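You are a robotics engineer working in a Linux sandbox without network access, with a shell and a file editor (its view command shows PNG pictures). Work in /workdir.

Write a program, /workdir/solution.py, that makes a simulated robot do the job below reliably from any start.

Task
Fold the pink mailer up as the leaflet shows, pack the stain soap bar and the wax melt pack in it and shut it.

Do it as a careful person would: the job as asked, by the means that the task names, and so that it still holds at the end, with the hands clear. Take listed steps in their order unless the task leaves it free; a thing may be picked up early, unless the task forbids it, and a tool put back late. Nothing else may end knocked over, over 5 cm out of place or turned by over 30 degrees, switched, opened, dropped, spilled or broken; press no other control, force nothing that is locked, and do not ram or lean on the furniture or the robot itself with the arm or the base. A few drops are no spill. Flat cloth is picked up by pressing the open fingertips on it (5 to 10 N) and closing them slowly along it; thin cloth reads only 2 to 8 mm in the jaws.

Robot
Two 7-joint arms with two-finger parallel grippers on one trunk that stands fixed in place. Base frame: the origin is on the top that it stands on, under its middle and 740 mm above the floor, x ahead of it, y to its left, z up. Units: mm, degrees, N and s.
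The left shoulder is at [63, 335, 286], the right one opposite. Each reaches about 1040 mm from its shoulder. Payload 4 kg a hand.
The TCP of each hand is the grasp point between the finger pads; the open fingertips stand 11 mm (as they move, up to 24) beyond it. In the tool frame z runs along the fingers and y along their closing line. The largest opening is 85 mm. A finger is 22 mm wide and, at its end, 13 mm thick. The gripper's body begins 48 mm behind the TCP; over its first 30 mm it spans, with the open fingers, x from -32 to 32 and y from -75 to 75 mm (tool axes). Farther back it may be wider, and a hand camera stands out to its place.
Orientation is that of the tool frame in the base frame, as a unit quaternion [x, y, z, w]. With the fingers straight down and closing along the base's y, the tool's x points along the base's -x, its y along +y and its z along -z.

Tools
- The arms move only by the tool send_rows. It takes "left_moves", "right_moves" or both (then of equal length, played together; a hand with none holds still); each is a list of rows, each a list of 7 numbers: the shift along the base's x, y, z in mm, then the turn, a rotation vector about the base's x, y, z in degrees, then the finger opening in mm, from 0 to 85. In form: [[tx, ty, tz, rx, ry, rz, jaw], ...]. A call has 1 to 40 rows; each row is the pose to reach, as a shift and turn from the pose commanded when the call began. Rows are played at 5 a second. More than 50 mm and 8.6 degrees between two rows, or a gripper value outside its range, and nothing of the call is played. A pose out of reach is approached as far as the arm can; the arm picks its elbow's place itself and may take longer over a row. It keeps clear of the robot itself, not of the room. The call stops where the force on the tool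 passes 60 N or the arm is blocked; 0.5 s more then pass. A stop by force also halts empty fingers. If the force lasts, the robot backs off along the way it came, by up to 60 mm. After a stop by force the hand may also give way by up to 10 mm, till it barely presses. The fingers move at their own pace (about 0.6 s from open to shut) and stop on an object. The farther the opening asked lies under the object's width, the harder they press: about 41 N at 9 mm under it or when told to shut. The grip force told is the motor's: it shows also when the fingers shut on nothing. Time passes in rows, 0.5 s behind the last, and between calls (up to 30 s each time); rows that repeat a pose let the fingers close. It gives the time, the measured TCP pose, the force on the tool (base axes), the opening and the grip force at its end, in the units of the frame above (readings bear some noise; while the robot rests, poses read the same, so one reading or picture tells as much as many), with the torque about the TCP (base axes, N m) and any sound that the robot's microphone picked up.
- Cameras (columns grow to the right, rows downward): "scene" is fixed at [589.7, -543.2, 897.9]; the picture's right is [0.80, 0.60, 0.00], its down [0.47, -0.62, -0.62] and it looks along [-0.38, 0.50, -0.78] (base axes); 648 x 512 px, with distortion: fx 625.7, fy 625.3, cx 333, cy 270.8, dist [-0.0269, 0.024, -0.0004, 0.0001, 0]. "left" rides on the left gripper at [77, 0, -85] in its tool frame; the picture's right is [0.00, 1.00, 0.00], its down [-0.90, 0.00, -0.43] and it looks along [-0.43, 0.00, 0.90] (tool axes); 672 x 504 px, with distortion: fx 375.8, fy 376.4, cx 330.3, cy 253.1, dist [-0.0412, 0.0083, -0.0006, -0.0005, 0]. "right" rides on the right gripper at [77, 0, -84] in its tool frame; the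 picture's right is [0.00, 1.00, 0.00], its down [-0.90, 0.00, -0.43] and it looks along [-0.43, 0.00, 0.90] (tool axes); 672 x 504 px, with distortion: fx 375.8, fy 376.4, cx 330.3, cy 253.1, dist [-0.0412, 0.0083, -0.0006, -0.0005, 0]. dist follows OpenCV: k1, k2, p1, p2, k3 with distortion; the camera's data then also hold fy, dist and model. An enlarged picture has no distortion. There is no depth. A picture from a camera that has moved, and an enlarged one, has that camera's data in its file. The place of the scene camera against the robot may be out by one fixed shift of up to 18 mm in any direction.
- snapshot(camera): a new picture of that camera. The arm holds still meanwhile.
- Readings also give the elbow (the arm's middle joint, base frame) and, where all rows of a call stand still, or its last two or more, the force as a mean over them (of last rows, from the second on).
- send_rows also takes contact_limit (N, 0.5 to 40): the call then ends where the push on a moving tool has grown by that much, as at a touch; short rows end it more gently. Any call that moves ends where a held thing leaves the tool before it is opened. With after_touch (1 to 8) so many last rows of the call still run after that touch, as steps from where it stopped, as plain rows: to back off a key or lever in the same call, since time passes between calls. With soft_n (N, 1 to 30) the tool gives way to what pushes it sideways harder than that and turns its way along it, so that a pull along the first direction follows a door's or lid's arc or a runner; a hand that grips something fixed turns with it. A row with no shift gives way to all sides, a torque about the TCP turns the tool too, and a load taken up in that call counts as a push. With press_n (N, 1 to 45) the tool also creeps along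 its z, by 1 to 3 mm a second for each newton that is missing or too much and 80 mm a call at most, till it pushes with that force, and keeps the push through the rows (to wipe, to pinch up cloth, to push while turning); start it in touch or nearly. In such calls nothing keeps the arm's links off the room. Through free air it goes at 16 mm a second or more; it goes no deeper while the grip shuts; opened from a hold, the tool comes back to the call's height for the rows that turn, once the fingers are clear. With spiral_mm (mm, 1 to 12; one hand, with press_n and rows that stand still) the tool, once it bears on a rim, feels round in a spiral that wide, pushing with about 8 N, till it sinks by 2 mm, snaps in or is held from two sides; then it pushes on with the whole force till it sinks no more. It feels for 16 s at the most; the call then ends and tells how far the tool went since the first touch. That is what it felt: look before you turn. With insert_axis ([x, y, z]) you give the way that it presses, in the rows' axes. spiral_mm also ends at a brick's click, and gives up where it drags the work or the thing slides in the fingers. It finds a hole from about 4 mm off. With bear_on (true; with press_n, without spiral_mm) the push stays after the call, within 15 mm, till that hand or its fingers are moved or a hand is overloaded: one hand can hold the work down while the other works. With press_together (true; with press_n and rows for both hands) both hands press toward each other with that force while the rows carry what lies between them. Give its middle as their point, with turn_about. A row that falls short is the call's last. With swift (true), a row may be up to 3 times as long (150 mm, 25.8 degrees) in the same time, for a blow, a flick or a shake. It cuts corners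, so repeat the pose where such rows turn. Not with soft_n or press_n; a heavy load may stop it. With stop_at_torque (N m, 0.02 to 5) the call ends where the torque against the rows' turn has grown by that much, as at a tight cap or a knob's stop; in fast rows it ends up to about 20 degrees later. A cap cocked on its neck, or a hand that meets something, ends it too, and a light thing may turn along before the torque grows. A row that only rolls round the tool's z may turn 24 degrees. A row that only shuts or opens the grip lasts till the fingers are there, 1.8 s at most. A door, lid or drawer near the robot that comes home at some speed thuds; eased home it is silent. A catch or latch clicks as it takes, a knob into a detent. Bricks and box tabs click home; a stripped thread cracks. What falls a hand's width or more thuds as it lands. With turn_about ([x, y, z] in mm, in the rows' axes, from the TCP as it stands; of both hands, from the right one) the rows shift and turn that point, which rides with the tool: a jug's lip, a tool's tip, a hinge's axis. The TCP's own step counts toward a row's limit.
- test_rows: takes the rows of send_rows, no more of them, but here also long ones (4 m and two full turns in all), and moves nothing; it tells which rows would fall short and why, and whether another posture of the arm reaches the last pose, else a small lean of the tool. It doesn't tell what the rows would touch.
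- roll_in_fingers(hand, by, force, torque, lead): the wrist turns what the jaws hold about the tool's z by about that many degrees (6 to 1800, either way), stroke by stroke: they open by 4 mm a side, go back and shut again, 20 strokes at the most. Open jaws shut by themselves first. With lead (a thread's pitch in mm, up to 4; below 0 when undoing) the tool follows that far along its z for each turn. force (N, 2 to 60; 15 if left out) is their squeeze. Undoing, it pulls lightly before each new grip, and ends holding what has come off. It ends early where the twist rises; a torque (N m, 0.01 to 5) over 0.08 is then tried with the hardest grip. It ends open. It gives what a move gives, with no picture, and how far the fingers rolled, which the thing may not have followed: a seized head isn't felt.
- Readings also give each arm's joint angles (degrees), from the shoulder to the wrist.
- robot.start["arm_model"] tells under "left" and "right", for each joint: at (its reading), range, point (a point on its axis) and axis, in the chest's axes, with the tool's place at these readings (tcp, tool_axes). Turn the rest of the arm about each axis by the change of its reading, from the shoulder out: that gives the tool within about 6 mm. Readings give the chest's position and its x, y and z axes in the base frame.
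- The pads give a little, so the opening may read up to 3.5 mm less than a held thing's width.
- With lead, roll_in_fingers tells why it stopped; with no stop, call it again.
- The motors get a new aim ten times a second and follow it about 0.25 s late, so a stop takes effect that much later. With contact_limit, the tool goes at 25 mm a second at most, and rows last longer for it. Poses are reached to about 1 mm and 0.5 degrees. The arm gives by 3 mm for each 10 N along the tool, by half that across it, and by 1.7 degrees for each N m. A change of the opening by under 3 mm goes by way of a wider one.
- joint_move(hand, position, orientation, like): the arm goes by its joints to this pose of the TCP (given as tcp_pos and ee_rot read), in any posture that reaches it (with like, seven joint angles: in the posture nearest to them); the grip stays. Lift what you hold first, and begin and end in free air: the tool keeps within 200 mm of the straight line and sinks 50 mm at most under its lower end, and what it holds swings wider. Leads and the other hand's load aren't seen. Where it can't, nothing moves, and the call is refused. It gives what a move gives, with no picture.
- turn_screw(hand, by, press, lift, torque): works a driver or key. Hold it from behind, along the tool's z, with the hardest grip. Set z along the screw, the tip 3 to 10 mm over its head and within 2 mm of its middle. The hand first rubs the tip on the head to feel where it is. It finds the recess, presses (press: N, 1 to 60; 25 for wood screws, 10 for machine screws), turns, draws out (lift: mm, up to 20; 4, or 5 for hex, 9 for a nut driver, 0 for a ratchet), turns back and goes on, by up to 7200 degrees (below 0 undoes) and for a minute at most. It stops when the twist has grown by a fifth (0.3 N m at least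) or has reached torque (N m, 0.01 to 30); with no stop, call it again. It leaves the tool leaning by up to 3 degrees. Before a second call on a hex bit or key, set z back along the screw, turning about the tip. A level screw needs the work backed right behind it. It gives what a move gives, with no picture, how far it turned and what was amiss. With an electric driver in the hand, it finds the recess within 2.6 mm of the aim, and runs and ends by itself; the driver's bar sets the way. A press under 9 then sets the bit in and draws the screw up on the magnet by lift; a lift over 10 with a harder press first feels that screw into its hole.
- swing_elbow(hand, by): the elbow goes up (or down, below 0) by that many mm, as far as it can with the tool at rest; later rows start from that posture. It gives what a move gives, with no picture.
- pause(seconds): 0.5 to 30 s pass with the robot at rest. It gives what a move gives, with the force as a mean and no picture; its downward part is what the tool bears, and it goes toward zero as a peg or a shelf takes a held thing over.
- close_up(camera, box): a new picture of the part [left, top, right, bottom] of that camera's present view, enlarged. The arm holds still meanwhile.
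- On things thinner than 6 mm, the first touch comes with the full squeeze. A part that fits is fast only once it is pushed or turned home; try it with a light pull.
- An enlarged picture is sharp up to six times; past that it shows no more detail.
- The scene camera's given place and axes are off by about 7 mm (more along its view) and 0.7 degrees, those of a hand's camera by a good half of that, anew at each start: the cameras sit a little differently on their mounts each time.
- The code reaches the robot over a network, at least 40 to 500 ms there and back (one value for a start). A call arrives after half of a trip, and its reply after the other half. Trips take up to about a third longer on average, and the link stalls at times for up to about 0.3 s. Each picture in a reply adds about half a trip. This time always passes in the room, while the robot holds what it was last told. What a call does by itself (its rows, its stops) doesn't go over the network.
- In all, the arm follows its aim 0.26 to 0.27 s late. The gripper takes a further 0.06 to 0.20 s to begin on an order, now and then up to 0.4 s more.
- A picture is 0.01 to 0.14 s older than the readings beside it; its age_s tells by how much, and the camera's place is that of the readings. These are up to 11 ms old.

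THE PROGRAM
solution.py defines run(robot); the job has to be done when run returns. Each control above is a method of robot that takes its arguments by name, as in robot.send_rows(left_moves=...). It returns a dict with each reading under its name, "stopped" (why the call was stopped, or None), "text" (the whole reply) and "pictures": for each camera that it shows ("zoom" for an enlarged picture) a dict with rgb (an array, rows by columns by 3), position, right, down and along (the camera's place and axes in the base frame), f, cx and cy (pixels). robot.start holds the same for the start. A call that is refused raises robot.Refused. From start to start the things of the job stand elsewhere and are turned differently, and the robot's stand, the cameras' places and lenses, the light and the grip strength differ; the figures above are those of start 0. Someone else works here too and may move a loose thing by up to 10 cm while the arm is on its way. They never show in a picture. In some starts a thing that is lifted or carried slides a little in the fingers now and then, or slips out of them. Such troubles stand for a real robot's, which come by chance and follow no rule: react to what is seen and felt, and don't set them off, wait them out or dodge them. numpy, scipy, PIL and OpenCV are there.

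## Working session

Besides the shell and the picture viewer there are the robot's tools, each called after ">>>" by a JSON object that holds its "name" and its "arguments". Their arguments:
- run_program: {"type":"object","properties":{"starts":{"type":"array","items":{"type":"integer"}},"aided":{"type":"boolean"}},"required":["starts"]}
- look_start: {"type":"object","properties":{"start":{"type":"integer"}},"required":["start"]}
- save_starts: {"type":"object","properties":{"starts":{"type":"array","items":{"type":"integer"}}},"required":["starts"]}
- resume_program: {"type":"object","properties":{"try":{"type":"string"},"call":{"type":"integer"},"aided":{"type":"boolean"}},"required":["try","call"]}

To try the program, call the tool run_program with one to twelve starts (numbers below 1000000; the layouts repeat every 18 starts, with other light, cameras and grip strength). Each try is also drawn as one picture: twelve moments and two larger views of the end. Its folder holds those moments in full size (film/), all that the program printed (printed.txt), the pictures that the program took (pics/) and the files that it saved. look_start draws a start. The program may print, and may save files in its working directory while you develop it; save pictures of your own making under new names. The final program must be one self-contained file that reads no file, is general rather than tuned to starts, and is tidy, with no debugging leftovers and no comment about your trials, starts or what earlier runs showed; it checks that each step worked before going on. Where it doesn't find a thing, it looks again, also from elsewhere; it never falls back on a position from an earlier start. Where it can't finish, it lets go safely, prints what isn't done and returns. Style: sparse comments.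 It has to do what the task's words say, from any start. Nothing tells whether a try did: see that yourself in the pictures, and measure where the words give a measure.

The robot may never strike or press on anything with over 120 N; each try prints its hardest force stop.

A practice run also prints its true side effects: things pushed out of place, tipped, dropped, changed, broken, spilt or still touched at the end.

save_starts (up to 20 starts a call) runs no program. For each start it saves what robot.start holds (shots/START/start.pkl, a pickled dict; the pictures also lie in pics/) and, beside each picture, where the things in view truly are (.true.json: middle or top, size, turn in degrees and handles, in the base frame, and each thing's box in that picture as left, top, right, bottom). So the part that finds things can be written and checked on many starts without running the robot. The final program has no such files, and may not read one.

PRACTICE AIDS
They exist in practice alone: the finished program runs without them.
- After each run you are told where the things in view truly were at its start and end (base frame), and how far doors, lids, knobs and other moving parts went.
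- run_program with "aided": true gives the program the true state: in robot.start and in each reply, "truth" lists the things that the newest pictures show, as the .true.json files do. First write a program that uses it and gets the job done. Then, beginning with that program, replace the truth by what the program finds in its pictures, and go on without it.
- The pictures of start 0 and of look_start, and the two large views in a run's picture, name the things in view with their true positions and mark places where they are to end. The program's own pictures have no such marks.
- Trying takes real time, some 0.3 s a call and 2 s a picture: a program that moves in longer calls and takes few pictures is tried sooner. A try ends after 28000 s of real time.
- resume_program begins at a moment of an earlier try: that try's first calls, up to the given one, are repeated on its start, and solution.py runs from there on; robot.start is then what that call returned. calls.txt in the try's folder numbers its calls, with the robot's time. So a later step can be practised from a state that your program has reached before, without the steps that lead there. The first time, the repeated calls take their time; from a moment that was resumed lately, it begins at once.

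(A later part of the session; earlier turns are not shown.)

View /workdir/runs/096_start205/film.png

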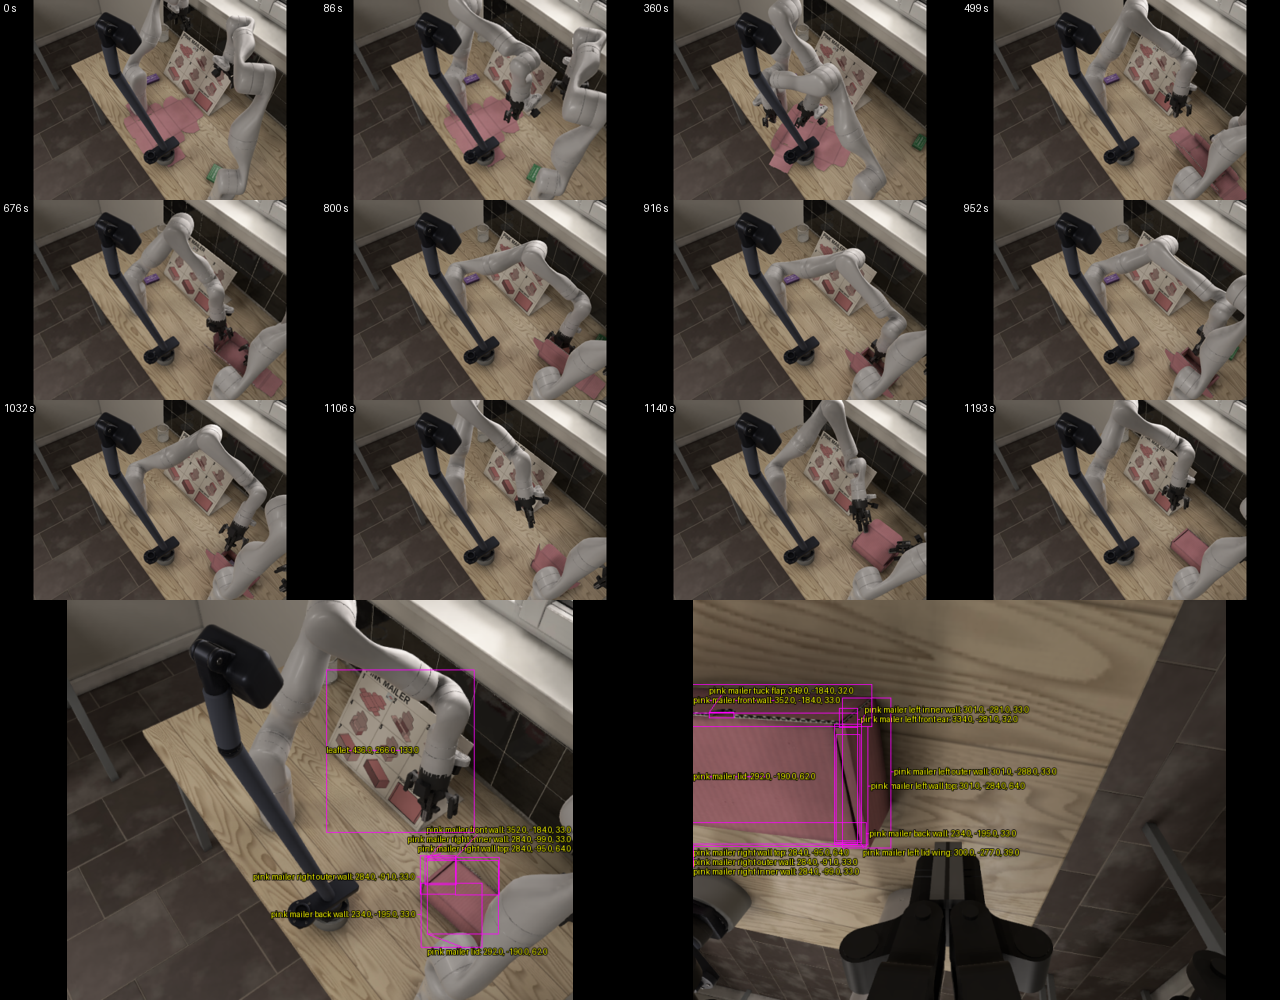

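>>> {"name": "run_program", "arguments": {"starts": [209,210,211,212,213,214,215,216,217], "aided": false}}

```text
start 209: the program ran to its end; ended at 917 s after 522 calls; force stops 0; side effects: none; picture: runs/097_start209/film.png
truly, at the start (base frame, mm): pink mailer middle [505.0, 193.0, 2.0], turned 56.0 degrees; stain soap bar middle [678.0, 457.0, 10.0], turned 158.0 degrees; pink mailer inside top [502.0, 195.0, 3.0], turned 56.0 degrees; wax melt pack middle [310.0, -65.0, 10.0], turned 175.0 degrees; leaflet middle [300.0, 555.0, 133.0], turned 42.0 degrees; pink mailer left inner wall middle [393.0, 28.0, 2.0], turned to 0.0 degrees (shut 90.0, open 0.0); pink mailer right lid wing middle [418.0, 385.0, 2.0], turned to 0.0 degrees (shut 90.0, open 0.0); pink mailer left wall top middle [412.0, 57.0, 2.0], turned to 0.0 degrees (shut 90.0, open 0.0); pink mailer right back ear middle [500.0, 343.0, 2.0], turned to 0.0 degrees (shut 90.0, open 0.0); pink mailer left outer wall middle [432.0, 85.0, 2.0], turned to -0.0 degrees (shut 90.0, open 0.0); pink mailer left front ear middle [511.0, 42.0, 2.0], turned to -0.0 degrees (shut 90.0, open 0.0); pink mailer left back ear middle [363.0, 143.0, 2.0], turned to 0.0 degrees (shut 90.0, open 0.0); pink mailer right inner wall middle [617.0, 357.0, 2.0], turned to 0.0 degrees (shut 90.0, open 0.0); pink mailer right wall top middle [598.0, 329.0, 2.0], turned to 0.0 degrees (shut 90.0, open 0.0); pink mailer lid middle [357.0, 294.0, 2.0], turned to -0.0 degrees (shut 90.0, open 0.0); pink mailer right outer wall middle [578.0, 300.0, 2.0], turned to -0.0 degrees (shut 90.0, open 0.0)
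truly, at the end (base frame, mm): pink mailer middle [428.0, 60.0, 2.0], turned 72.0 degrees; pink mailer left wall top middle [398.0, -30.0, 64.0], turned to 93.7 degrees (shut 90.0, open 0.0); pink mailer right wall top middle [457.0, 151.0, 64.0], turned to 93.7 degrees (shut 90.0, open 0.0); pink mailer right front ear middle [489.0, 140.0, 32.0], turned to 89.5 degrees (shut 90.0, open 0.0); pink mailer left outer wall middle [397.0, -34.0, 33.0], turned to 89.6 degrees (shut 90.0, open 0.0); pink mailer left front ear middle [430.0, -41.0, 32.0], turned to 89.5 degrees (shut 90.0, open 0.0); pink mailer right outer wall middle [458.0, 154.0, 33.0], turned to 89.6 degrees (shut 90.0, open 0.0); pink mailer left lid wing middle [400.0, -23.0, 39.0], turned to 89.0 degrees (shut 90.0, open 0.0); pink mailer right lid wing middle [454.0, 143.0, 39.0], turned to 89.0 degrees (shut 90.0, open 0.0); pink mailer left inner wall middle [399.0, -27.0, 33.0], turned to 85.6 degrees (shut 90.0, open 0.0); pink mailer right inner wall middle [456.0, 147.0, 33.0], turned to 85.7 degrees (shut 90.0, open 0.0); pink mailer lid middle [427.0, 60.0, 62.0], turned to 91.1 degrees (shut 90.0, open 0.0); pink mailer front wall middle [484.0, 41.0, 33.0], turned to 88.9 degrees (shut 90.0, open 0.0); pink mailer tuck flap middle [481.0, 42.0, 32.0], turned to 88.5 degrees (shut 90.0, open 0.0); pink mailer back wall middle [372.0, 78.0, 33.0], turned to 91.2 degrees (shut 90.0, open 0.0); leaflet middle [300.0, 555.0, 133.0], turned 42.0 degrees
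truly, parts that move: pink mailer left inner wall turns from 90 (shut) to 0 (open) degrees: 0 at the start, 0 to 109.7 on the way, 85.6 at the end; pink mailer right lid wing turns from 90 (shut) to 0 (open) degrees: 0 at the start, -0.1 to 103.6 on the way, 89 at the end; pink mailer left wall top turns from 90 (shut) to 0 (open) degrees: 0 at the start, -3.5 to 94.4 on the way, 93.7 at the end; pink mailer right back ear turns from 90 (shut) to 0 (open) degrees: 0 at the start, -9.3 to 131.9 on the way, 89.5 at the end; pink mailer left outer wall turns from 90 (shut) to 0 (open) degrees: -0 at the start, -0.3 to 90.4 on the way, 89.6 at the end; pink mailer left front ear turns from 90 (shut) to 0 (open) degrees: -0 at the start, -7.8 to 172 on the way, 89.5 at the end; pink mailer left back ear turns from 90 (shut) to 0 (open) degrees: 0 at the start, -9.3 to 172 on the way, 89.5 at the end; pink mailer right inner wall turns from 90 (shut) to 0 (open) degrees: 0 at the start, 0 to 110.1 on the way, 85.7 at the end
finding the things
making room for the mailer
raising the front and the back wall
turning the ears in
rolling the side walls
packing the goods
folding the wings and the tuck flap
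shutting the lid
The mailer is packed and shut.

start 210: the program ran to its end; ended at 1026 s after 556 calls; force stops 0; side effects: none; picture: runs/097_start210/film.png
truly, at the start (base frame, mm): pink mailer middle [192.0, -179.0, 2.0], turned 73.0 degrees; stain soap bar middle [110.0, 158.0, 10.0], turned 162.0 degrees; pink mailer inside top [189.0, -178.0, 3.0], turned 73.0 degrees; wax melt pack middle [33.0, -548.0, 10.0], turned 13.0 degrees; pink mailer right front ear middle [312.0, -89.0, 2.0], turned to -0.0 degrees (shut 90.0, open 0.0); pink mailer right inner wall middle [249.0, 12.0, 2.0], turned to 0.0 degrees (shut 90.0, open 0.0); pink mailer right wall top middle [239.0, -21.0, 2.0], turned to 0.0 degrees (shut 90.0, open 0.0); pink mailer right outer wall middle [230.0, -55.0, 2.0], turned to -0.0 degrees (shut 90.0, open 0.0); pink mailer front wall middle [279.0, -205.0, 2.0], turned to 0.0 degrees (shut 90.0, open 0.0); pink mailer right back ear middle [142.0, -38.0, 2.0], turned to 0.0 degrees (shut 90.0, open 0.0); pink mailer back wall middle [106.0, -153.0, 2.0], turned to -0.0 degrees (shut 90.0, open 0.0); pink mailer right lid wing middle [51.0, -22.0, 2.0], turned to 0.0 degrees (shut 90.0, open 0.0); pink mailer left front ear middle [243.0, -321.0, 2.0], turned to -0.0 degrees (shut 90.0, open 0.0)
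truly, at the end (base frame, mm): pink mailer left wall top middle [287.0, -108.0, 64.0], turned to 94.6 degrees (shut 90.0, open 0.0); pink mailer right wall top middle [278.0, 83.0, 64.0], turned to 94.1 degrees (shut 90.0, open 0.0); pink mailer left outer wall middle [287.0, -111.0, 33.0], turned to 89.6 degrees (shut 90.0, open 0.0); pink mailer left front ear middle [320.0, -106.0, 32.0], turned to 89.5 degrees (shut 90.0, open 0.0); pink mailer right front ear middle [312.0, 84.0, 32.0], turned to 89.5 degrees (shut 90.0, open 0.0); pink mailer left lid wing middle [286.0, -100.0, 39.0], turned to 89.0 degrees (shut 90.0, open 0.0); pink mailer right outer wall middle [278.0, 86.0, 33.0], turned to 89.6 degrees (shut 90.0, open 0.0); pink mailer left inner wall middle [287.0, -104.0, 33.0], turned to 84.7 degrees (shut 90.0, open 0.0); pink mailer right lid wing middle [278.0, 75.0, 39.0], turned to 89.0 degrees (shut 90.0, open 0.0); pink mailer right inner wall middle [279.0, 79.0, 33.0], turned to 85.3 degrees (shut 90.0, open 0.0); pink mailer lid middle [282.0, -13.0, 62.0], turned to 91.1 degrees (shut 90.0, open 0.0); pink mailer front wall middle [342.0, -10.0, 33.0], turned to 89.0 degrees (shut 90.0, open 0.0); pink mailer tuck flap middle [339.0, -10.0, 32.0], turned to 88.5 degrees (shut 90.0, open 0.0); pink mailer back wall middle [224.0, -15.0, 33.0], turned to 91.2 degrees (shut 90.0, open 0.0)
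truly, parts that move: pink mailer right front ear turns from 90 (shut) to 0 (open) degrees: -0 at the start, -3.8 to 133.9 on the way, 89.5 at the end; pink mailer right inner wall turns from 90 (shut) to 0 (open) degrees: 0 at the start, -5.3 to 110.5 on the way, 85.3 at the end; pink mailer right wall top turns from 90 (shut) to 0 (open) degrees: 0 at the start, -3.7 to 103.9 on the way, 94.1 at the end; pink mailer right outer wall turns from 90 (shut) to 0 (open) degrees: -0 at the start, -0.9 to 90.4 on the way, 89.6 at the end; pink mailer front wall turns from 90 (shut) to 0 (open) degrees: 0 at the start, -0.2 to 138.8 on the way, 89 at the end; pink mailer right back ear turns from 90 (shut) to 0 (open) degrees: 0 at the start, -12.6 to 132.1 on the way, 89.5 at the end; pink mailer back wall turns from 90 (shut) to 0 (open) degrees: -0 at the start, -0 to 143.3 on the way, 91.2 at the end; pink mailer right lid wing turns from 90 (shut) to 0 (open) degrees: 0 at the start, -0.2 to 103.9 on the way, 89 at the end
finding the things
making room for the mailer
raising the front and the back wall
turning the ears in
rolling the side walls
packing the goods
folding the wings and the tuck flap
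shutting the lid
The mailer is packed and shut.

start 211: the program ran to its end; ended at 880 s after 523 calls; force stops 1, the hardest at 60 N; side effects: none; picture: runs/097_start211/film.png
truly, at the start (base frame, mm): pink mailer middle [203.0, -50.0, 2.0], turned 117.0 degrees; stain soap bar middle [173.0, 252.0, 10.0], turned -160.0 degrees; wax melt pack middle [187.0, -324.0, 10.0], turned -180.0 degrees; pink mailer front wall middle [284.0, -9.0, 2.0], turned to 0.0 degrees (shut 90.0, open 0.0); pink mailer left front ear middle [338.0, -117.0, 2.0], turned to -0.0 degrees (shut 90.0, open 0.0); pink mailer left inner wall middle [294.0, -227.0, 2.0], turned to 0.0 degrees (shut 90.0, open 0.0); pink mailer left wall top middle [279.0, -196.0, 2.0], turned to 0.0 degrees (shut 90.0, open 0.0); pink mailer left outer wall middle [263.0, -165.0, 2.0], turned to -0.0 degrees (shut 90.0, open 0.0); pink mailer left back ear middle [179.0, -198.0, 2.0], turned to 0.0 degrees (shut 90.0, open 0.0)
truly, at the end (base frame, mm): pink mailer middle [305.0, -13.0, 2.0], turned 92.0 degrees; pink mailer left wall top middle [308.0, -108.0, 64.0], turned to 94.4 degrees (shut 90.0, open 0.0); pink mailer right wall top middle [301.0, 82.0, 64.0], turned to 94.3 degrees (shut 90.0, open 0.0); pink mailer left outer wall middle [309.0, -112.0, 33.0], turned to 89.6 degrees (shut 90.0, open 0.0); pink mailer left front ear middle [342.0, -107.0, 32.0], turned to 89.5 degrees (shut 90.0, open 0.0); pink mailer right front ear middle [334.0, 83.0, 32.0], turned to 89.5 degrees (shut 90.0, open 0.0); pink mailer left lid wing middle [308.0, -101.0, 39.0], turned to 89.0 degrees (shut 90.0, open 0.0); pink mailer right outer wall middle [301.0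, 85.0, 33.0], turned to 89.6 degrees (shut 90.0, open 0.0); pink mailer left inner wall middle [308.0, -105.0, 33.0], turned to 85.0 degrees (shut 90.0, open 0.0); pink mailer right lid wing middle [301.0, 74.0, 39.0], turned to 89.0 degrees (shut 90.0, open 0.0); pink mailer right inner wall middle [301.0, 78.0, 33.0], turned to 85.0 degrees (shut 90.0, open 0.0); pink mailer lid middle [304.0, -13.0, 62.0], turned to 91.1 degrees (shut 90.0, open 0.0); pink mailer front wall middle [364.0, -11.0, 33.0], turned to 89.1 degrees (shut 90.0, open 0.0); pink mailer tuck flap middle [361.0, -11.0, 32.0], turned to 88.5 degrees (shut 90.0, open 0.0); pink mailer back wall middle [246.0, -16.0, 33.0], turned to 91.2 degrees (shut 90.0, open 0.0)
truly, parts that move: pink mailer front wall turns from 90 (shut) to 0 (open) degrees: 0 at the start, -1.1 to 142.3 on the way, 89.1 at the end; pink mailer left front ear turns from 90 (shut) to 0 (open) degrees: -0 at the start, -8.4 to 172 on the way, 89.5 at the end; pink mailer left inner wall turns from 90 (shut) to 0 (open) degrees: 0 at the start, -9.9 to 108.4 on the way, 85 at the end; pink mailer left wall top turns from 90 (shut) to 0 (open) degrees: 0 at the start, -3.6 to 98.9 on the way, 94.4 at the end; pink mailer left outer wall turns from 90 (shut) to 0 (open) degrees: -0 at the start, -4.2 to 90.4 on the way, 89.6 at the end; pink mailer left back ear turns from 90 (shut) to 0 (open) degrees: 0 at the start, -12.2 to 172 on the way, 89.5 at the end; pink mailer back wall turns from 90 (shut) to 0 (open) degrees: -0 at the start, -0.5 to 143.4 on the way, 91.2 at the end; pink mailer right outer wall turns from 90 (shut) to 0 (open) degrees: -0 at the start, -0.1 to 90.4 on the way, 89.6 at the end
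finding the things
making room for the mailer
raising the front and the back wall
turning the ears in
rolling the side walls
packing the goods
folding the wings and the tuck flap
shutting the lid
The mailer is packed and shut.

start 212: the program ran to its end; ended at 1066 s after 505 calls; force stops 0; side effects: none; picture: runs/097_start212/film.png
truly, at the start (base frame, mm): pink mailer middle [385.0, 151.0, 2.0], turned 6.0 degrees; stain soap bar middle [656.0, 528.0, 10.0], turned 117.0 degrees; pink mailer inside top [385.0, 154.0, 3.0], turned 6.0 degrees; wax melt pack middle [176.0, -29.0, 10.0], turned 12.0 degrees; leaflet middle [302.0, 579.0, 133.0], turned 34.0 degrees; pink mailer front wall middle [396.0, 61.0, 2.0], turned to 0.0 degrees (shut 90.0, open 0.0); pink mailer left front ear middle [275.0, 48.0, 2.0], turned to -0.0 degrees (shut 90.0, open 0.0); pink mailer right front ear middle [516.0, 76.0, 2.0], turned to -0.0 degrees (shut 90.0, open 0.0); pink mailer left outer wall middle [256.0, 136.0, 2.0], turned to -0.0 degrees (shut 90.0, open 0.0); pink mailer left wall top middle [222.0, 132.0, 2.0], turned to 0.0 degrees (shut 90.0, open 0.0); pink mailer right outer wall middle [515.0, 165.0, 2.0], turned to -0.0 degrees (shut 90.0, open 0.0); pink mailer left inner wall middle [188.0, 128.0, 2.0], turned to 0.0 degrees (shut 90.0, open 0.0); pink mailer tuck flap middle [355.0, 414.0, 2.0], turned to -0.0 degrees (shut 90.0, open 0.0); pink mailer back wall middle [375.0, 241.0, 2.0], turned to -0.0 degrees (shut 90.0, open 0.0); pink mailer right wall top middle [549.0, 169.0, 2.0], turned to 0.0 degrees (shut 90.0, open 0.0); pink mailer left back ear middle [255.0, 225.0, 2.0], turned to 0.0 degrees (shut 90.0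, open 0.0)
truly, at the end (base frame, mm): pink mailer middle [312.0, 25.0, 2.0], turned 88.0 degrees; pink mailer left wall top middle [308.0, -70.0, 64.0], turned to 93.7 degrees (shut 90.0, open 0.0); pink mailer right wall top middle [316.0, 120.0, 64.0], turned to 94.7 degrees (shut 90.0, open 0.0); pink mailer left outer wall middle [308.0, -74.0, 33.0], turned to 89.6 degrees (shut 90.0, open 0.0); pink mailer left front ear middle [341.0, -71.0, 32.0], turned to 89.5 degrees (shut 90.0, open 0.0); pink mailer right front ear middle [349.0, 119.0, 32.0], turned to 89.5 degrees (shut 90.0, open 0.0); pink mailer left lid wing middle [308.0, -62.0, 39.0], turned to 89.0 degrees (shut 90.0, open 0.0); pink mailer right outer wall middle [316.0, 123.0, 33.0], turned to 89.6 degrees (shut 90.0, open 0.0); pink mailer left inner wall middle [308.0, -66.0, 33.0], turned to 85.6 degrees (shut 90.0, open 0.0); pink mailer right lid wing middle [315.0, 112.0, 39.0], turned to 89.0 degrees (shut 90.0, open 0.0); pink mailer right inner wall middle [315.0, 116.0, 33.0], turned to 84.6 degrees (shut 90.0, open 0.0); pink mailer lid middle [312.0, 25.0, 62.0], turned to 91.1 degrees (shut 90.0, open 0.0); pink mailer front wall middle [371.0, 23.0, 33.0], turned to 88.9 degrees (shut 90.0, open 0.0); pink mailer tuck flap middle [368.0, 23.0, 32.0], turned to 88.5 degrees (shut 90.0, open 0.0); pink mailer back wall middle [254.0, 27.0, 33.0], turned to 91.2 degrees (shut 90.0, open 0.0); leaflet middle [300.0, 584.0, 133.0], turned 33.0 degrees
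truly, parts that move: pink mailer front wall turns from 90 (shut) to 0 (open) degrees: 0 at the start, -1.3 to 142.2 on the way, 88.9 at the end; pink mailer left front ear turns from 90 (shut) to 0 (open) degrees: -0 at the start, -8.2 to 172 on the way, 89.5 at the end; pink mailer right front ear turns from 90 (shut) to 0 (open) degrees: -0 at the start, -8.2 to 135 on the way, 89.5 at the end; pink mailer left outer wall turns from 90 (shut) to 0 (open) degrees: -0 at the start, -0.1 to 90.4 on the way, 89.6 at the end; pink mailer left wall top turns from 90 (shut) to 0 (open) degrees: 0 at the start, -3.4 to 94.6 on the way, 93.7 at the end; pink mailer right outer wall turns from 90 (shut) to 0 (open) degrees: -0 at the start, -0.1 to 90.3 on the way, 89.6 at the end; pink mailer left inner wall turns from 90 (shut) to 0 (open) degrees: 0 at the start, -19.6 to 108.8 on the way, 85.6 at the end; pink mailer tuck flap turns from 90 (shut) to 0 (open) degrees: -0 at the start, -0 to 115.9 on the way, 88.5 at the end
finding the things
making room for the mailer
raising the front and the back wall
turning the ears in
rolling the side walls
packing the goods
folding the wings and the tuck flap
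shutting the lid
The mailer is packed and shut.

start 213: the program ran to its end; ended at 1049 s after 575 calls; force stops 0; side effects: none; picture: runs/097_start213/film.png
truly, at the start (base frame, mm): pink mailer middle [216.0, -235.0, 2.0], turned 76.0 degrees; stain soap bar middle [263.0, 157.0, 10.0], turned 77.0 degrees; pink mailer inside top [212.0, -234.0, 3.0], turned 76.0 degrees; wax melt pack middle [119.0, -629.0, 10.0], turned -144.0 degrees; pink mailer right front ear middle [332.0, -139.0, 2.0], turned to -0.0 degrees (shut 90.0, open 0.0); pink mailer right inner wall middle [264.0, -42.0, 2.0], turned to 0.0 degrees (shut 90.0, open 0.0); pink mailer right wall top middle [256.0, -75.0, 2.0], turned to 0.0 degrees (shut 90.0, open 0.0); pink mailer right outer wall middle [248.0, -109.0, 2.0], turned to -0.0 degrees (shut 90.0, open 0.0); pink mailer front wall middle [304.0, -257.0, 2.0], turned to 0.0 degrees (shut 90.0, open 0.0); pink mailer right back ear middle [159.0, -96.0, 2.0], turned to 0.0 degrees (shut 90.0, open 0.0); pen pot middle [-280.0, -800.0, 49.0], turned 98.0 degrees; pink mailer left front ear middle [274.0, -374.0, 2.0], turned to -0.0 degrees (shut 90.0, open 0.0)
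truly, at the end (base frame, mm): pink mailer middle [299.0, -15.0, 2.0], turned 90.0 degrees; pink mailer left wall top middle [299.0, -110.0, 64.0], turned to 93.7 degrees (shut 90.0, open 0.0); pink mailer right wall top middle [299.0, 80.0, 64.0], turned to 94.8 degrees (shut 90.0, open 0.0); pink mailer right front ear middle [332.0, 80.0, 32.0], turned to 89.5 degrees (shut 90.0, open 0.0); pink mailer left outer wall middle [299.0, -114.0, 33.0], turned to 89.6 degrees (shut 90.0, open 0.0); pink mailer left front ear middle [332.0, -110.0, 32.0], turned to 89.5 degrees (shut 90.0, open 0.0); pink mailer right outer wall middle [299.0, 83.0, 33.0], turned to 89.6 degrees (shut 90.0, open 0.0); pink mailer left lid wing middle [298.0, -103.0, 39.0], turned to 89.0 degrees (shut 90.0, open 0.0); pink mailer right lid wing middle [298.0, 72.0, 39.0], turned to 89.0 degrees (shut 90.0, open 0.0); pink mailer left inner wall middle [299.0, -107.0, 33.0], turned to 85.6 degrees (shut 90.0, open 0.0); pink mailer right inner wall middle [299.0, 76.0, 33.0], turned to 84.6 degrees (shut 90.0, open 0.0); pink mailer lid middle [299.0, -15.0, 62.0], turned to 91.1 degrees (shut 90.0, open 0.0); pink mailer front wall middle [358.0, -15.0, 33.0], turned to 89.0 degrees (shut 90.0, open 0.0); pink mailer tuck flap middle [355.0, -15.0, 32.0], turned to 88.5 degrees (shut 90.0, open 0.0); pink mailer back wall middle [241.0, -15.0, 33.0], turned to 91.2 degrees (shut 90.0, open 0.0)
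truly, parts that move: pink mailer right front ear turns from 90 (shut) to 0 (open) degrees: -0 at the start, -9.1 to 132.9 on the way, 89.5 at the end; pink mailer right inner wall turns from 90 (shut) to 0 (open) degrees: 0 at the start, -21.4 to 109 on the way, 84.6 at the end; pink mailer right wall top turns from 90 (shut) to 0 (open) degrees: 0 at the start, -3.5 to 98.1 on the way, 94.8 at the end; pink mailer right outer wall turns from 90 (shut) to 0 (open) degrees: -0 at the start, -0.1 to 90.4 on the way, 89.6 at the end; pink mailer front wall turns from 90 (shut) to 0 (open) degrees: 0 at the start, -0.9 to 142.7 on the way, 89 at the end; pink mailer right back ear turns from 90 (shut) to 0 (open) degrees: 0 at the start, -11.2 to 133.7 on the way, 89.5 at the end; pink mailer left front ear turns from 90 (shut) to 0 (open) degrees: -0 at the start, -9 to 172 on the way, 89.5 at the end; pink mailer back wall turns from 90 (shut) to 0 (open) degrees: -0 at the start, -1.2 to 142.8 on the way, 91.2 at the end
finding the things
making room for the mailer
raising the front and the back wall
turning the ears in
rolling the side walls
packing the goods
folding the wings and the tuck flap
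shutting the lid
The mailer is packed and shut.

start 214: the program ran to its end; ended at 1039 s after 505 calls; force stops 0; side effects: none; picture: runs/097_start214/film.png
truly, at the start (base frame, mm): pink mailer middle [221.0, 38.0, 2.0], turned 129.0 degrees; stain soap bar middle [181.0, 335.0, 10.0], turned -14.0 degrees; pink mailer inside top [218.0, 35.0, 3.0], turned 129.0 degrees; wax melt pack middle [267.0, -240.0, 10.0], turned -178.0 degrees; pink mailer left inner wall middle [346.0, -118.0, 2.0], turned to 0.0 degrees (shut 90.0, open 0.0); pink mailer left wall top middle [324.0, -91.0, 2.0], turned to 0.0 degrees (shut 90.0, open 0.0); pink mailer left front ear middle [367.0, -1.0, 2.0], turned to -0.0 degrees (shut 90.0, open 0.0); pink mailer left outer wall middle [302.0, -64.0, 2.0], turned to -0.0 degrees (shut 90.0, open 0.0); pink mailer left back ear middle [227.0, -113.0, 2.0], turned to 0.0 degrees (shut 90.0, open 0.0); pink mailer front wall middle [292.0, 94.0, 2.0], turned to 0.0 degrees (shut 90.0, open 0.0); pink mailer left lid wing middle [150.0, -161.0, 2.0], turned to 0.0 degrees (shut 90.0, open 0.0); pink mailer right front ear middle [215.0, 188.0, 2.0], turned to -0.0 degrees (shut 90.0, open 0.0); pink mailer back wall middle [150.0, -19.0, 2.0], turned to -0.0 degrees (shut 90.0, open 0.0)
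truly, at the end (base frame, mm): pink mailer left wall top middle [307.0, -111.0, 64.0], turned to 94.1 degrees (shut 90.0, open 0.0); pink mailer right wall top middle [295.0, 79.0, 64.0], turned to 94.1 degrees (shut 90.0, open 0.0); pink mailer left front ear middle [340.0, -109.0, 32.0], turned to 89.5 degrees (shut 90.0, open 0.0); pink mailer left outer wall middle [307.0, -114.0, 33.0], turned to 89.6 degrees (shut 90.0, open 0.0); pink mailer left lid wing middle [306.0, -103.0, 39.0], turned to 89.0 degrees (shut 90.0, open 0.0); pink mailer right front ear middle [328.0, 81.0, 32.0], turned to 89.5 degrees (shut 90.0, open 0.0); pink mailer left inner wall middle [306.0, -107.0, 33.0], turned to 85.2 degrees (shut 90.0, open 0.0); pink mailer right outer wall middle [295.0, 82.0, 33.0], turned to 89.6 degrees (shut 90.0, open 0.0); pink mailer right lid wing middle [295.0, 71.0, 39.0], turned to 89.0 degrees (shut 90.0, open 0.0); pink mailer right inner wall middle [295.0, 75.0, 33.0], turned to 85.3 degrees (shut 90.0, open 0.0); pink mailer lid middle [301.0, -16.0, 62.0], turned to 91.1 degrees (shut 90.0, open 0.0); pink mailer front wall middle [360.0, -12.0, 33.0], turned to 89.0 degrees (shut 90.0, open 0.0); pink mailer tuck flap middle [357.0, -13.0, 32.0], turned to 88.5 degrees (shut 90.0, open 0.0); pink mailer back wall middle [243.0, -20.0, 33.0], turned to 91.2 degrees (shut 90.0, open 0.0)
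truly, parts that move: pink mailer left inner wall turns from 90 (shut) to 0 (open) degrees: 0 at the start, -3.2 to 110.2 on the way, 85.2 at the end; pink mailer left wall top turns from 90 (shut) to 0 (open) degrees: 0 at the start, -3.4 to 94.4 on the way, 94.1 at the end; pink mailer left front ear turns from 90 (shut) to 0 (open) degrees: -0 at the start, -8 to 172 on the way, 89.5 at the end; pink mailer left outer wall turns from 90 (shut) to 0 (open) degrees: -0 at the start, -0.3 to 90.4 on the way, 89.6 at the end; pink mailer left back ear turns from 90 (shut) to 0 (open) degrees: 0 at the start, -13.1 to 172 on the way, 89.5 at the end; pink mailer front wall turns from 90 (shut) to 0 (open) degrees: 0 at the start, -1.7 to 142.1 on the way, 89 at the end; pink mailer left lid wing turns from 90 (shut) to 0 (open) degrees: 0 at the start, -0.5 to 103.5 on the way, 89 at the end; pink mailer right front ear turns from 90 (shut) to 0 (open) degrees: -0 at the start, -8 to 133.3 on the way, 89.5 at the end
finding the things
making room for the mailer
raising the front and the back wall
turning the ears in
rolling the side walls
packing the goods
folding the wings and the tuck flap
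shutting the lid
The mailer is packed and shut.

start 215: the program ran to its end; ended at 1291 s after 679 calls; force stops 0; side effects: none; picture: runs/097_start215/film.png
truly, at the start (base frame, mm): pink mailer middle [56.0, -164.0, 2.0], turned -89.0 degrees; stain soap bar middle [229.0, -372.0, 10.0], turned 148.0 degrees; pink mailer inside top [60.0, -164.0, 3.0], turned -89.0 degrees; wax melt pack middle [190.0, 110.0, 10.0], turned 89.0 degrees; leaflet middle [528.0, -122.0, 133.0], turned -97.0 degrees; pink mailer tuck flap middle [321.0, -158.0, 2.0], turned to -0.0 degrees (shut 90.0, open 0.0); pink mailer left lid wing middle [234.0, -50.0, 2.0], turned to 0.0 degrees (shut 90.0, open 0.0); pink mailer lid middle [235.0, -160.0, 2.0], turned to -0.0 degrees (shut 90.0, open 0.0)
truly, at the end (base frame, mm): pink mailer middle [283.0, 80.0, 2.0], turned 93.0 degrees; pink mailer left wall top middle [289.0, -15.0, 64.0], turned to 93.6 degrees (shut 90.0, open 0.0); pink mailer right wall top middle [278.0, 175.0, 64.0], turned to 94.3 degrees (shut 90.0, open 0.0); pink mailer left outer wall middle [289.0, -18.0, 33.0], turned to 89.6 degrees (shut 90.0, open 0.0); pink mailer right front ear middle [311.0, 177.0, 32.0], turned to 89.5 degrees (shut 90.0, open 0.0); pink mailer left front ear middle [322.0, -13.0, 32.0], turned to 89.5 degrees (shut 90.0, open 0.0); pink mailer left lid wing middle [288.0, -7.0, 39.0], turned to 89.0 degrees (shut 90.0, open 0.0); pink mailer right outer wall middle [278.0, 178.0, 33.0], turned to 89.6 degrees (shut 90.0, open 0.0); pink mailer left inner wall middle [288.0, -11.0, 33.0], turned to 85.8 degrees (shut 90.0, open 0.0); pink mailer right lid wing middle [278.0, 167.0, 39.0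], turned to 89.0 degrees (shut 90.0, open 0.0); pink mailer right inner wall middle [278.0, 171.0, 33.0], turned to 85.0 degrees (shut 90.0, open 0.0); leaflet middle [528.0, -122.0, 133.0], turned -97.0 degrees; pink mailer lid middle [283.0, 80.0, 62.0], turned to 91.1 degrees (shut 90.0, open 0.0); pink mailer front wall middle [343.0, 83.0, 33.0], turned to 89.1 degrees (shut 90.0, open 0.0); pink mailer tuck flap middle [340.0, 83.0, 32.0], turned to 88.5 degrees (shut 90.0, open 0.0); pink mailer back wall middle [225.0, 77.0, 33.0], turned to 91.2 degrees (shut 90.0, open 0.0)
truly, parts that move: pink mailer tuck flap turns from 90 (shut) to 0 (open) degrees: -0 at the start, -0.3 to 116.2 on the way, 88.5 at the end; pink mailer left lid wing turns from 90 (shut) to 0 (open) degrees: 0 at the start, 0 to 103.6 on the way, 89 at the end; pink mailer lid turns from 90 (shut) to 0 (open) degrees: -0 at the start, -17.2 to 91.1 on the way, 91.1 at the end; pink mailer right lid wing turns from 90 (shut) to 0 (open) degrees: 0 at the start, -0.1 to 104 on the way, 89 at the end; pink mailer left back ear turns from 90 (shut) to 0 (open) degrees: 0 at the start, -9.7 to 172 on the way, 89.5 at the end; pink mailer left wall top turns from 90 (shut) to 0 (open) degrees: 0 at the start, -3.5 to 94.5 on the way, 93.6 at the end; pink mailer left inner wall turns from 90 (shut) to 0 (open) degrees: 0 at the start, -16.5 to 108.9 on the way, 85.8 at the end; pink mailer back wall turns from 90 (shut) to 0 (open) degrees: -0 at the start, -0.1 to 142 on the way, 91.2 at the end
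finding the things
making room for the mailer
raising the front and the back wall
turning the ears in
rolling the side walls
packing the goods
folding the wings and the tuck flap
shutting the lid
The mailer is packed and shut.

start 216: the program ran to its end; ended at 758 s after 438 calls; force stops 0; side effects: none; picture: runs/097_start216/film.png
truly, at the start (base frame, mm): pink mailer middle [222.0, -108.0, 2.0], turned 119.0 degrees; stain soap bar middle [91.0, 199.0, 10.0], turned 8.0 degrees; pink mailer inside top [218.0, -110.0, 3.0], turned 119.0 degrees; wax melt pack middle [199.0, -401.0, 10.0], turned 131.0 degrees; pink mailer left front ear middle [358.0, -171.0, 2.0], turned to -0.0 degrees (shut 90.0, open 0.0); pink mailer front wall middle [301.0, -65.0, 2.0], turned to 0.0 degrees (shut 90.0, open 0.0); pink mailer left inner wall middle [318.0, -283.0, 2.0], turned to 0.0 degrees (shut 90.0, open 0.0); pink mailer right front ear middle [241.0, 41.0, 2.0], turned to -0.0 degrees (shut 90.0, open 0.0); pink mailer left wall top middle [301.0, -253.0, 2.0], turned to 0.0 degrees (shut 90.0, open 0.0)
truly, at the end (base frame, mm): pink mailer middle [300.0, -12.0, 2.0], turned 87.0 degrees; stain soap bar middle [0.0, 258.0, 10.0], turned -45.0 degrees; pink mailer inside top [296.0, -11.0, 3.0], turned 87.0 degrees; wax melt pack middle [199.0, -401.0, 10.0], turned 131.0 degrees; pink mailer tuck flap middle [222.0, -7.0, 206.0], turned to 0.0 degrees (shut 90.0, open 0.0); pink mailer lid middle [230.0, -8.0, 122.0], turned to -0.6 degrees (shut 90.0, open 0.0); pink mailer left lid wing middle [224.0, -118.0, 122.0], turned to -1.3 degrees (shut 90.0, open 0.0); pink mailer right lid wing middle [236.0, 102.0, 122.0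], turned to 0.1 degrees (shut 90.0, open 0.0); pink mailer left wall top middle [295.0, -107.0, 64.0], turned to 93.2 degrees (shut 90.0, open 0.0); pink mailer right wall top middle [305.0, 84.0, 64.0], turned to 94.1 degrees (shut 90.0, open 0.0); pink mailer back wall middle [238.0, -8.0, 33.0], turned to 85.3 degrees (shut 90.0, open 0.0); pink mailer left back ear middle [259.0, -105.0, 34.0], turned to 89.5 degrees (shut 90.0, open 0.0); pink mailer left inner wall middle [295.0, -103.0, 33.0], turned to 86.2 degrees (shut 90.0, open 0.0); pink mailer front wall middle [359.0, -15.0, 33.0], turned to 89.4 degrees (shut 90.0, open 0.0); pink mailer left outer wall middle [295.0, -110.0, 33.0], turned to 89.6 degrees (shut 90.0, open 0.0); pink mailer right back ear middle [269.0, 85.0, 34.0], turned to 89.5 degrees (shut 90.0, open 0.0)
truly, parts that move: pink mailer left front ear turns from 90 (shut) to 0 (open) degrees: -0 at the start, -8.7 to 172 on the way, 89.5 at the end; pink mailer front wall turns from 90 (shut) to 0 (open) degrees: 0 at the start, -1.3 to 142.4 on the way, 89.4 at the end; pink mailer left inner wall turns from 90 (shut) to 0 (open) degrees: 0 at the start, 0 to 111.2 on the way, 86.2 at the end; pink mailer right front ear turns from 90 (shut) to 0 (open) degrees: -0 at the start, -8.7 to 133.2 on the way, 89.5 at the end; pink mailer left wall top turns from 90 (shut) to 0 (open) degrees: 0 at the start, -3.4 to 103 on the way, 93.2 at the end; pink mailer left outer wall turns from 90 (shut) to 0 (open) degrees: -0 at the start, -0.4 to 90.4 on the way, 89.6 at the end; pink mailer right outer wall turns from 90 (shut) to 0 (open) degrees: -0 at the start, -0.1 to 90.4 on the way, 89.6 at the end; pink mailer right wall top turns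 from 90 (shut) to 0 (open) degrees: 0 at the start, -3.5 to 95.6 on the way, 94.1 at the end
finding the things
making room for the mailer
raising the front and the back wall
turning the ears in
rolling the side walls
packing the goods
Not done from packing the goods on: the left hand did not get to its place (out of reach).

start 217: the program ran to its end; ended at 1002 s after 606 calls; force stops 0; side effects: none; picture: runs/097_start217/film.png
truly, at the start (base frame, mm): pink mailer middle [183.0, -58.0, 2.0], turned -138.0 degrees; stain soap bar middle [220.0, -491.0, 10.0], turned 170.0 degrees; pink mailer inside top [185.0, -61.0, 3.0], turned -138.0 degrees; wax melt pack middle [11.0, 214.0, 10.0], turned -128.0 degrees; leaflet middle [537.0, -120.0, 133.0], turned -95.0 degrees; pink mailer left lid wing middle [385.0, -119.0, 2.0], turned to 0.0 degrees (shut 90.0, open 0.0); pink mailer left back ear middle [333.0, -44.0, 2.0], turned to 0.0 degrees (shut 90.0, open 0.0); pink mailer left inner wall middle [332.0, 75.0, 2.0], turned to 0.0 degrees (shut 90.0, open 0.0); pink mailer left wall top middle [306.0, 52.0, 2.0], turned to 0.0 degrees (shut 90.0, open 0.0); pink mailer left outer wall middle [280.0, 29.0, 2.0], turned to -0.0 degrees (shut 90.0, open 0.0)
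truly, at the end (base frame, mm): pink mailer left wall top middle [277.0, -113.0, 64.0], turned to 93.2 degrees (shut 90.0, open 0.0); pink mailer right wall top middle [276.0, 77.0, 64.0], turned to 93.8 degrees (shut 90.0, open 0.0); pink mailer left front ear middle [311.0, -113.0, 32.0], turned to 89.5 degrees (shut 90.0, open 0.0); pink mailer left outer wall middle [277.0, -117.0, 33.0], turned to 89.6 degrees (shut 90.0, open 0.0); pink mailer left lid wing middle [277.0, -106.0, 39.0], turned to 89.0 degrees (shut 90.0, open 0.0); pink mailer left inner wall middle [277.0, -110.0, 33.0], turned to 86.1 degrees (shut 90.0, open 0.0); pink mailer right front ear middle [309.0, 77.0, 32.0], turned to 89.5 degrees (shut 90.0, open 0.0); pink mailer right outer wall middle [276.0, 80.0, 33.0], turned to 89.6 degrees (shut 90.0, open 0.0); pink mailer right lid wing middle [275.0, 69.0, 39.0], turned to 89.0 degrees (shut 90.0, open 0.0); pink mailer right inner wall middle [276.0, 73.0, 33.0], turned to 85.5 degrees (shut 90.0, open 0.0); pink mailer lid middle [276.0, -18.0, 62.0], turned to 91.1 degrees (shut 90.0, open 0.0); pink mailer front wall middle [336.0, -18.0, 33.0], turned to 89.1 degrees (shut 90.0, open 0.0); pink mailer tuck flap middle [333.0, -18.0, 32.0], turned to 88.5 degrees (shut 90.0, open 0.0); leaflet middle [538.0, -120.0, 133.0], turned -94.0 degrees; pink mailer back wall middle [218.0, -19.0, 33.0], turned to 91.2 degrees (shut 90.0, open 0.0); pen pot middle [580.0, 500.0, 49.0], turned -82.0 degrees
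truly, parts that move: pink mailer left lid wing turns from 90 (shut) to 0 (open) degrees: 0 at the start, -0.4 to 103.7 on the way, 89 at the end; pink mailer left back ear turns from 90 (shut) to 0 (open) degrees: 0 at the start, -10.5 to 172 on the way, 89.5 at the end; pink mailer left inner wall turns from 90 (shut) to 0 (open) degrees: 0 at the start, -0.1 to 110 on the way, 86.1 at the end; pink mailer left wall top turns from 90 (shut) to 0 (open) degrees: 0 at the start, -3.6 to 93.8 on the way, 93.2 at the end; pink mailer left outer wall turns from 90 (shut) to 0 (open) degrees: -0 at the start, -0.6 to 90.5 on the way, 89.6 at the end; pink mailer tuck flap turns from 90 (shut) to 0 (open) degrees: -0 at the start, -0 to 111.6 on the way, 88.5 at the end; pink mailer lid turns from 90 (shut) to 0 (open) degrees: -0 at the start, -19.3 to 91.1 on the way, 91.1 at the end; pink mailer left front ear turns from 90 (shut) to 0 (open) degrees: -0 at the start, -7.4 to 172 on the way, 89.5 at the end
finding the things
making room for the mailer
raising the front and the back wall
turning the ears in
rolling the side walls
packing the goods
folding the wings and the tuck flap
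shutting the lid
The mailer is packed and shut.
```

```bash
cd /workdir && cmp solution.py solution_096.py && echo same && tail -40 runs/097_start216/calls.txt && ls runs/097_start216/pics | grep png | tail -30
```

```text
same
399 704.8 s send_rows
400 705.9 s send_rows
401 707.3 s send_rows
402 707.4 s snapshot
403 707.5 s snapshot
404 707.7 s snapshot
405 712.0 s send_rows
406 714.6 s send_rows
407 714.7 s snapshot
408 714.9 s snapshot
409 715.0 s snapshot
410 720.4 s send_rows
411 723.3 s send_rows
412 724.5 s send_rows
413 726.0 s send_rows
414 727.0 s send_rows
415 728.4 s send_rows
416 728.5 s snapshot
417 728.6 s snapshot
418 728.8 s snapshot
419 732.7 s send_rows
420 735.4 s send_rows
421 735.4 s snapshot
422 735.6 s snapshot
423 735.8 s snapshot
424 740.8 s send_rows
425 743.4 s send_rows
426 744.4 s send_rows
427 745.3 s swing_elbow
428 746.2 s send_rows
429 747.1 s swing_elbow
430 747.9 s send_rows
431 750.2 s send_rows
432 751.5 s swing_elbow
433 752.3 s send_rows
434 753.1 s send_rows
435 754.5 s send_rows
436 756.0 s send_rows
437 757.0 s send_rows
438 758.4 s send_rows
385_scene.png
388_left.png
389_right.png
390_scene.png
393_left.png
394_right.png
395_scene.png
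396_left.png
397_right.png
398_scene.png
402_left.png
407_right.png
418_left.png
420_right.png
421_scene.png
425_left.png
426_right.png
427_scene.png
434_left.png
435_right.png
436_scene.png
439_left.png
440_right.png
441_scene.png
448_left.png
449_right.png
450_scene.png
453_left.png
454_right.png
455_scene.png
```

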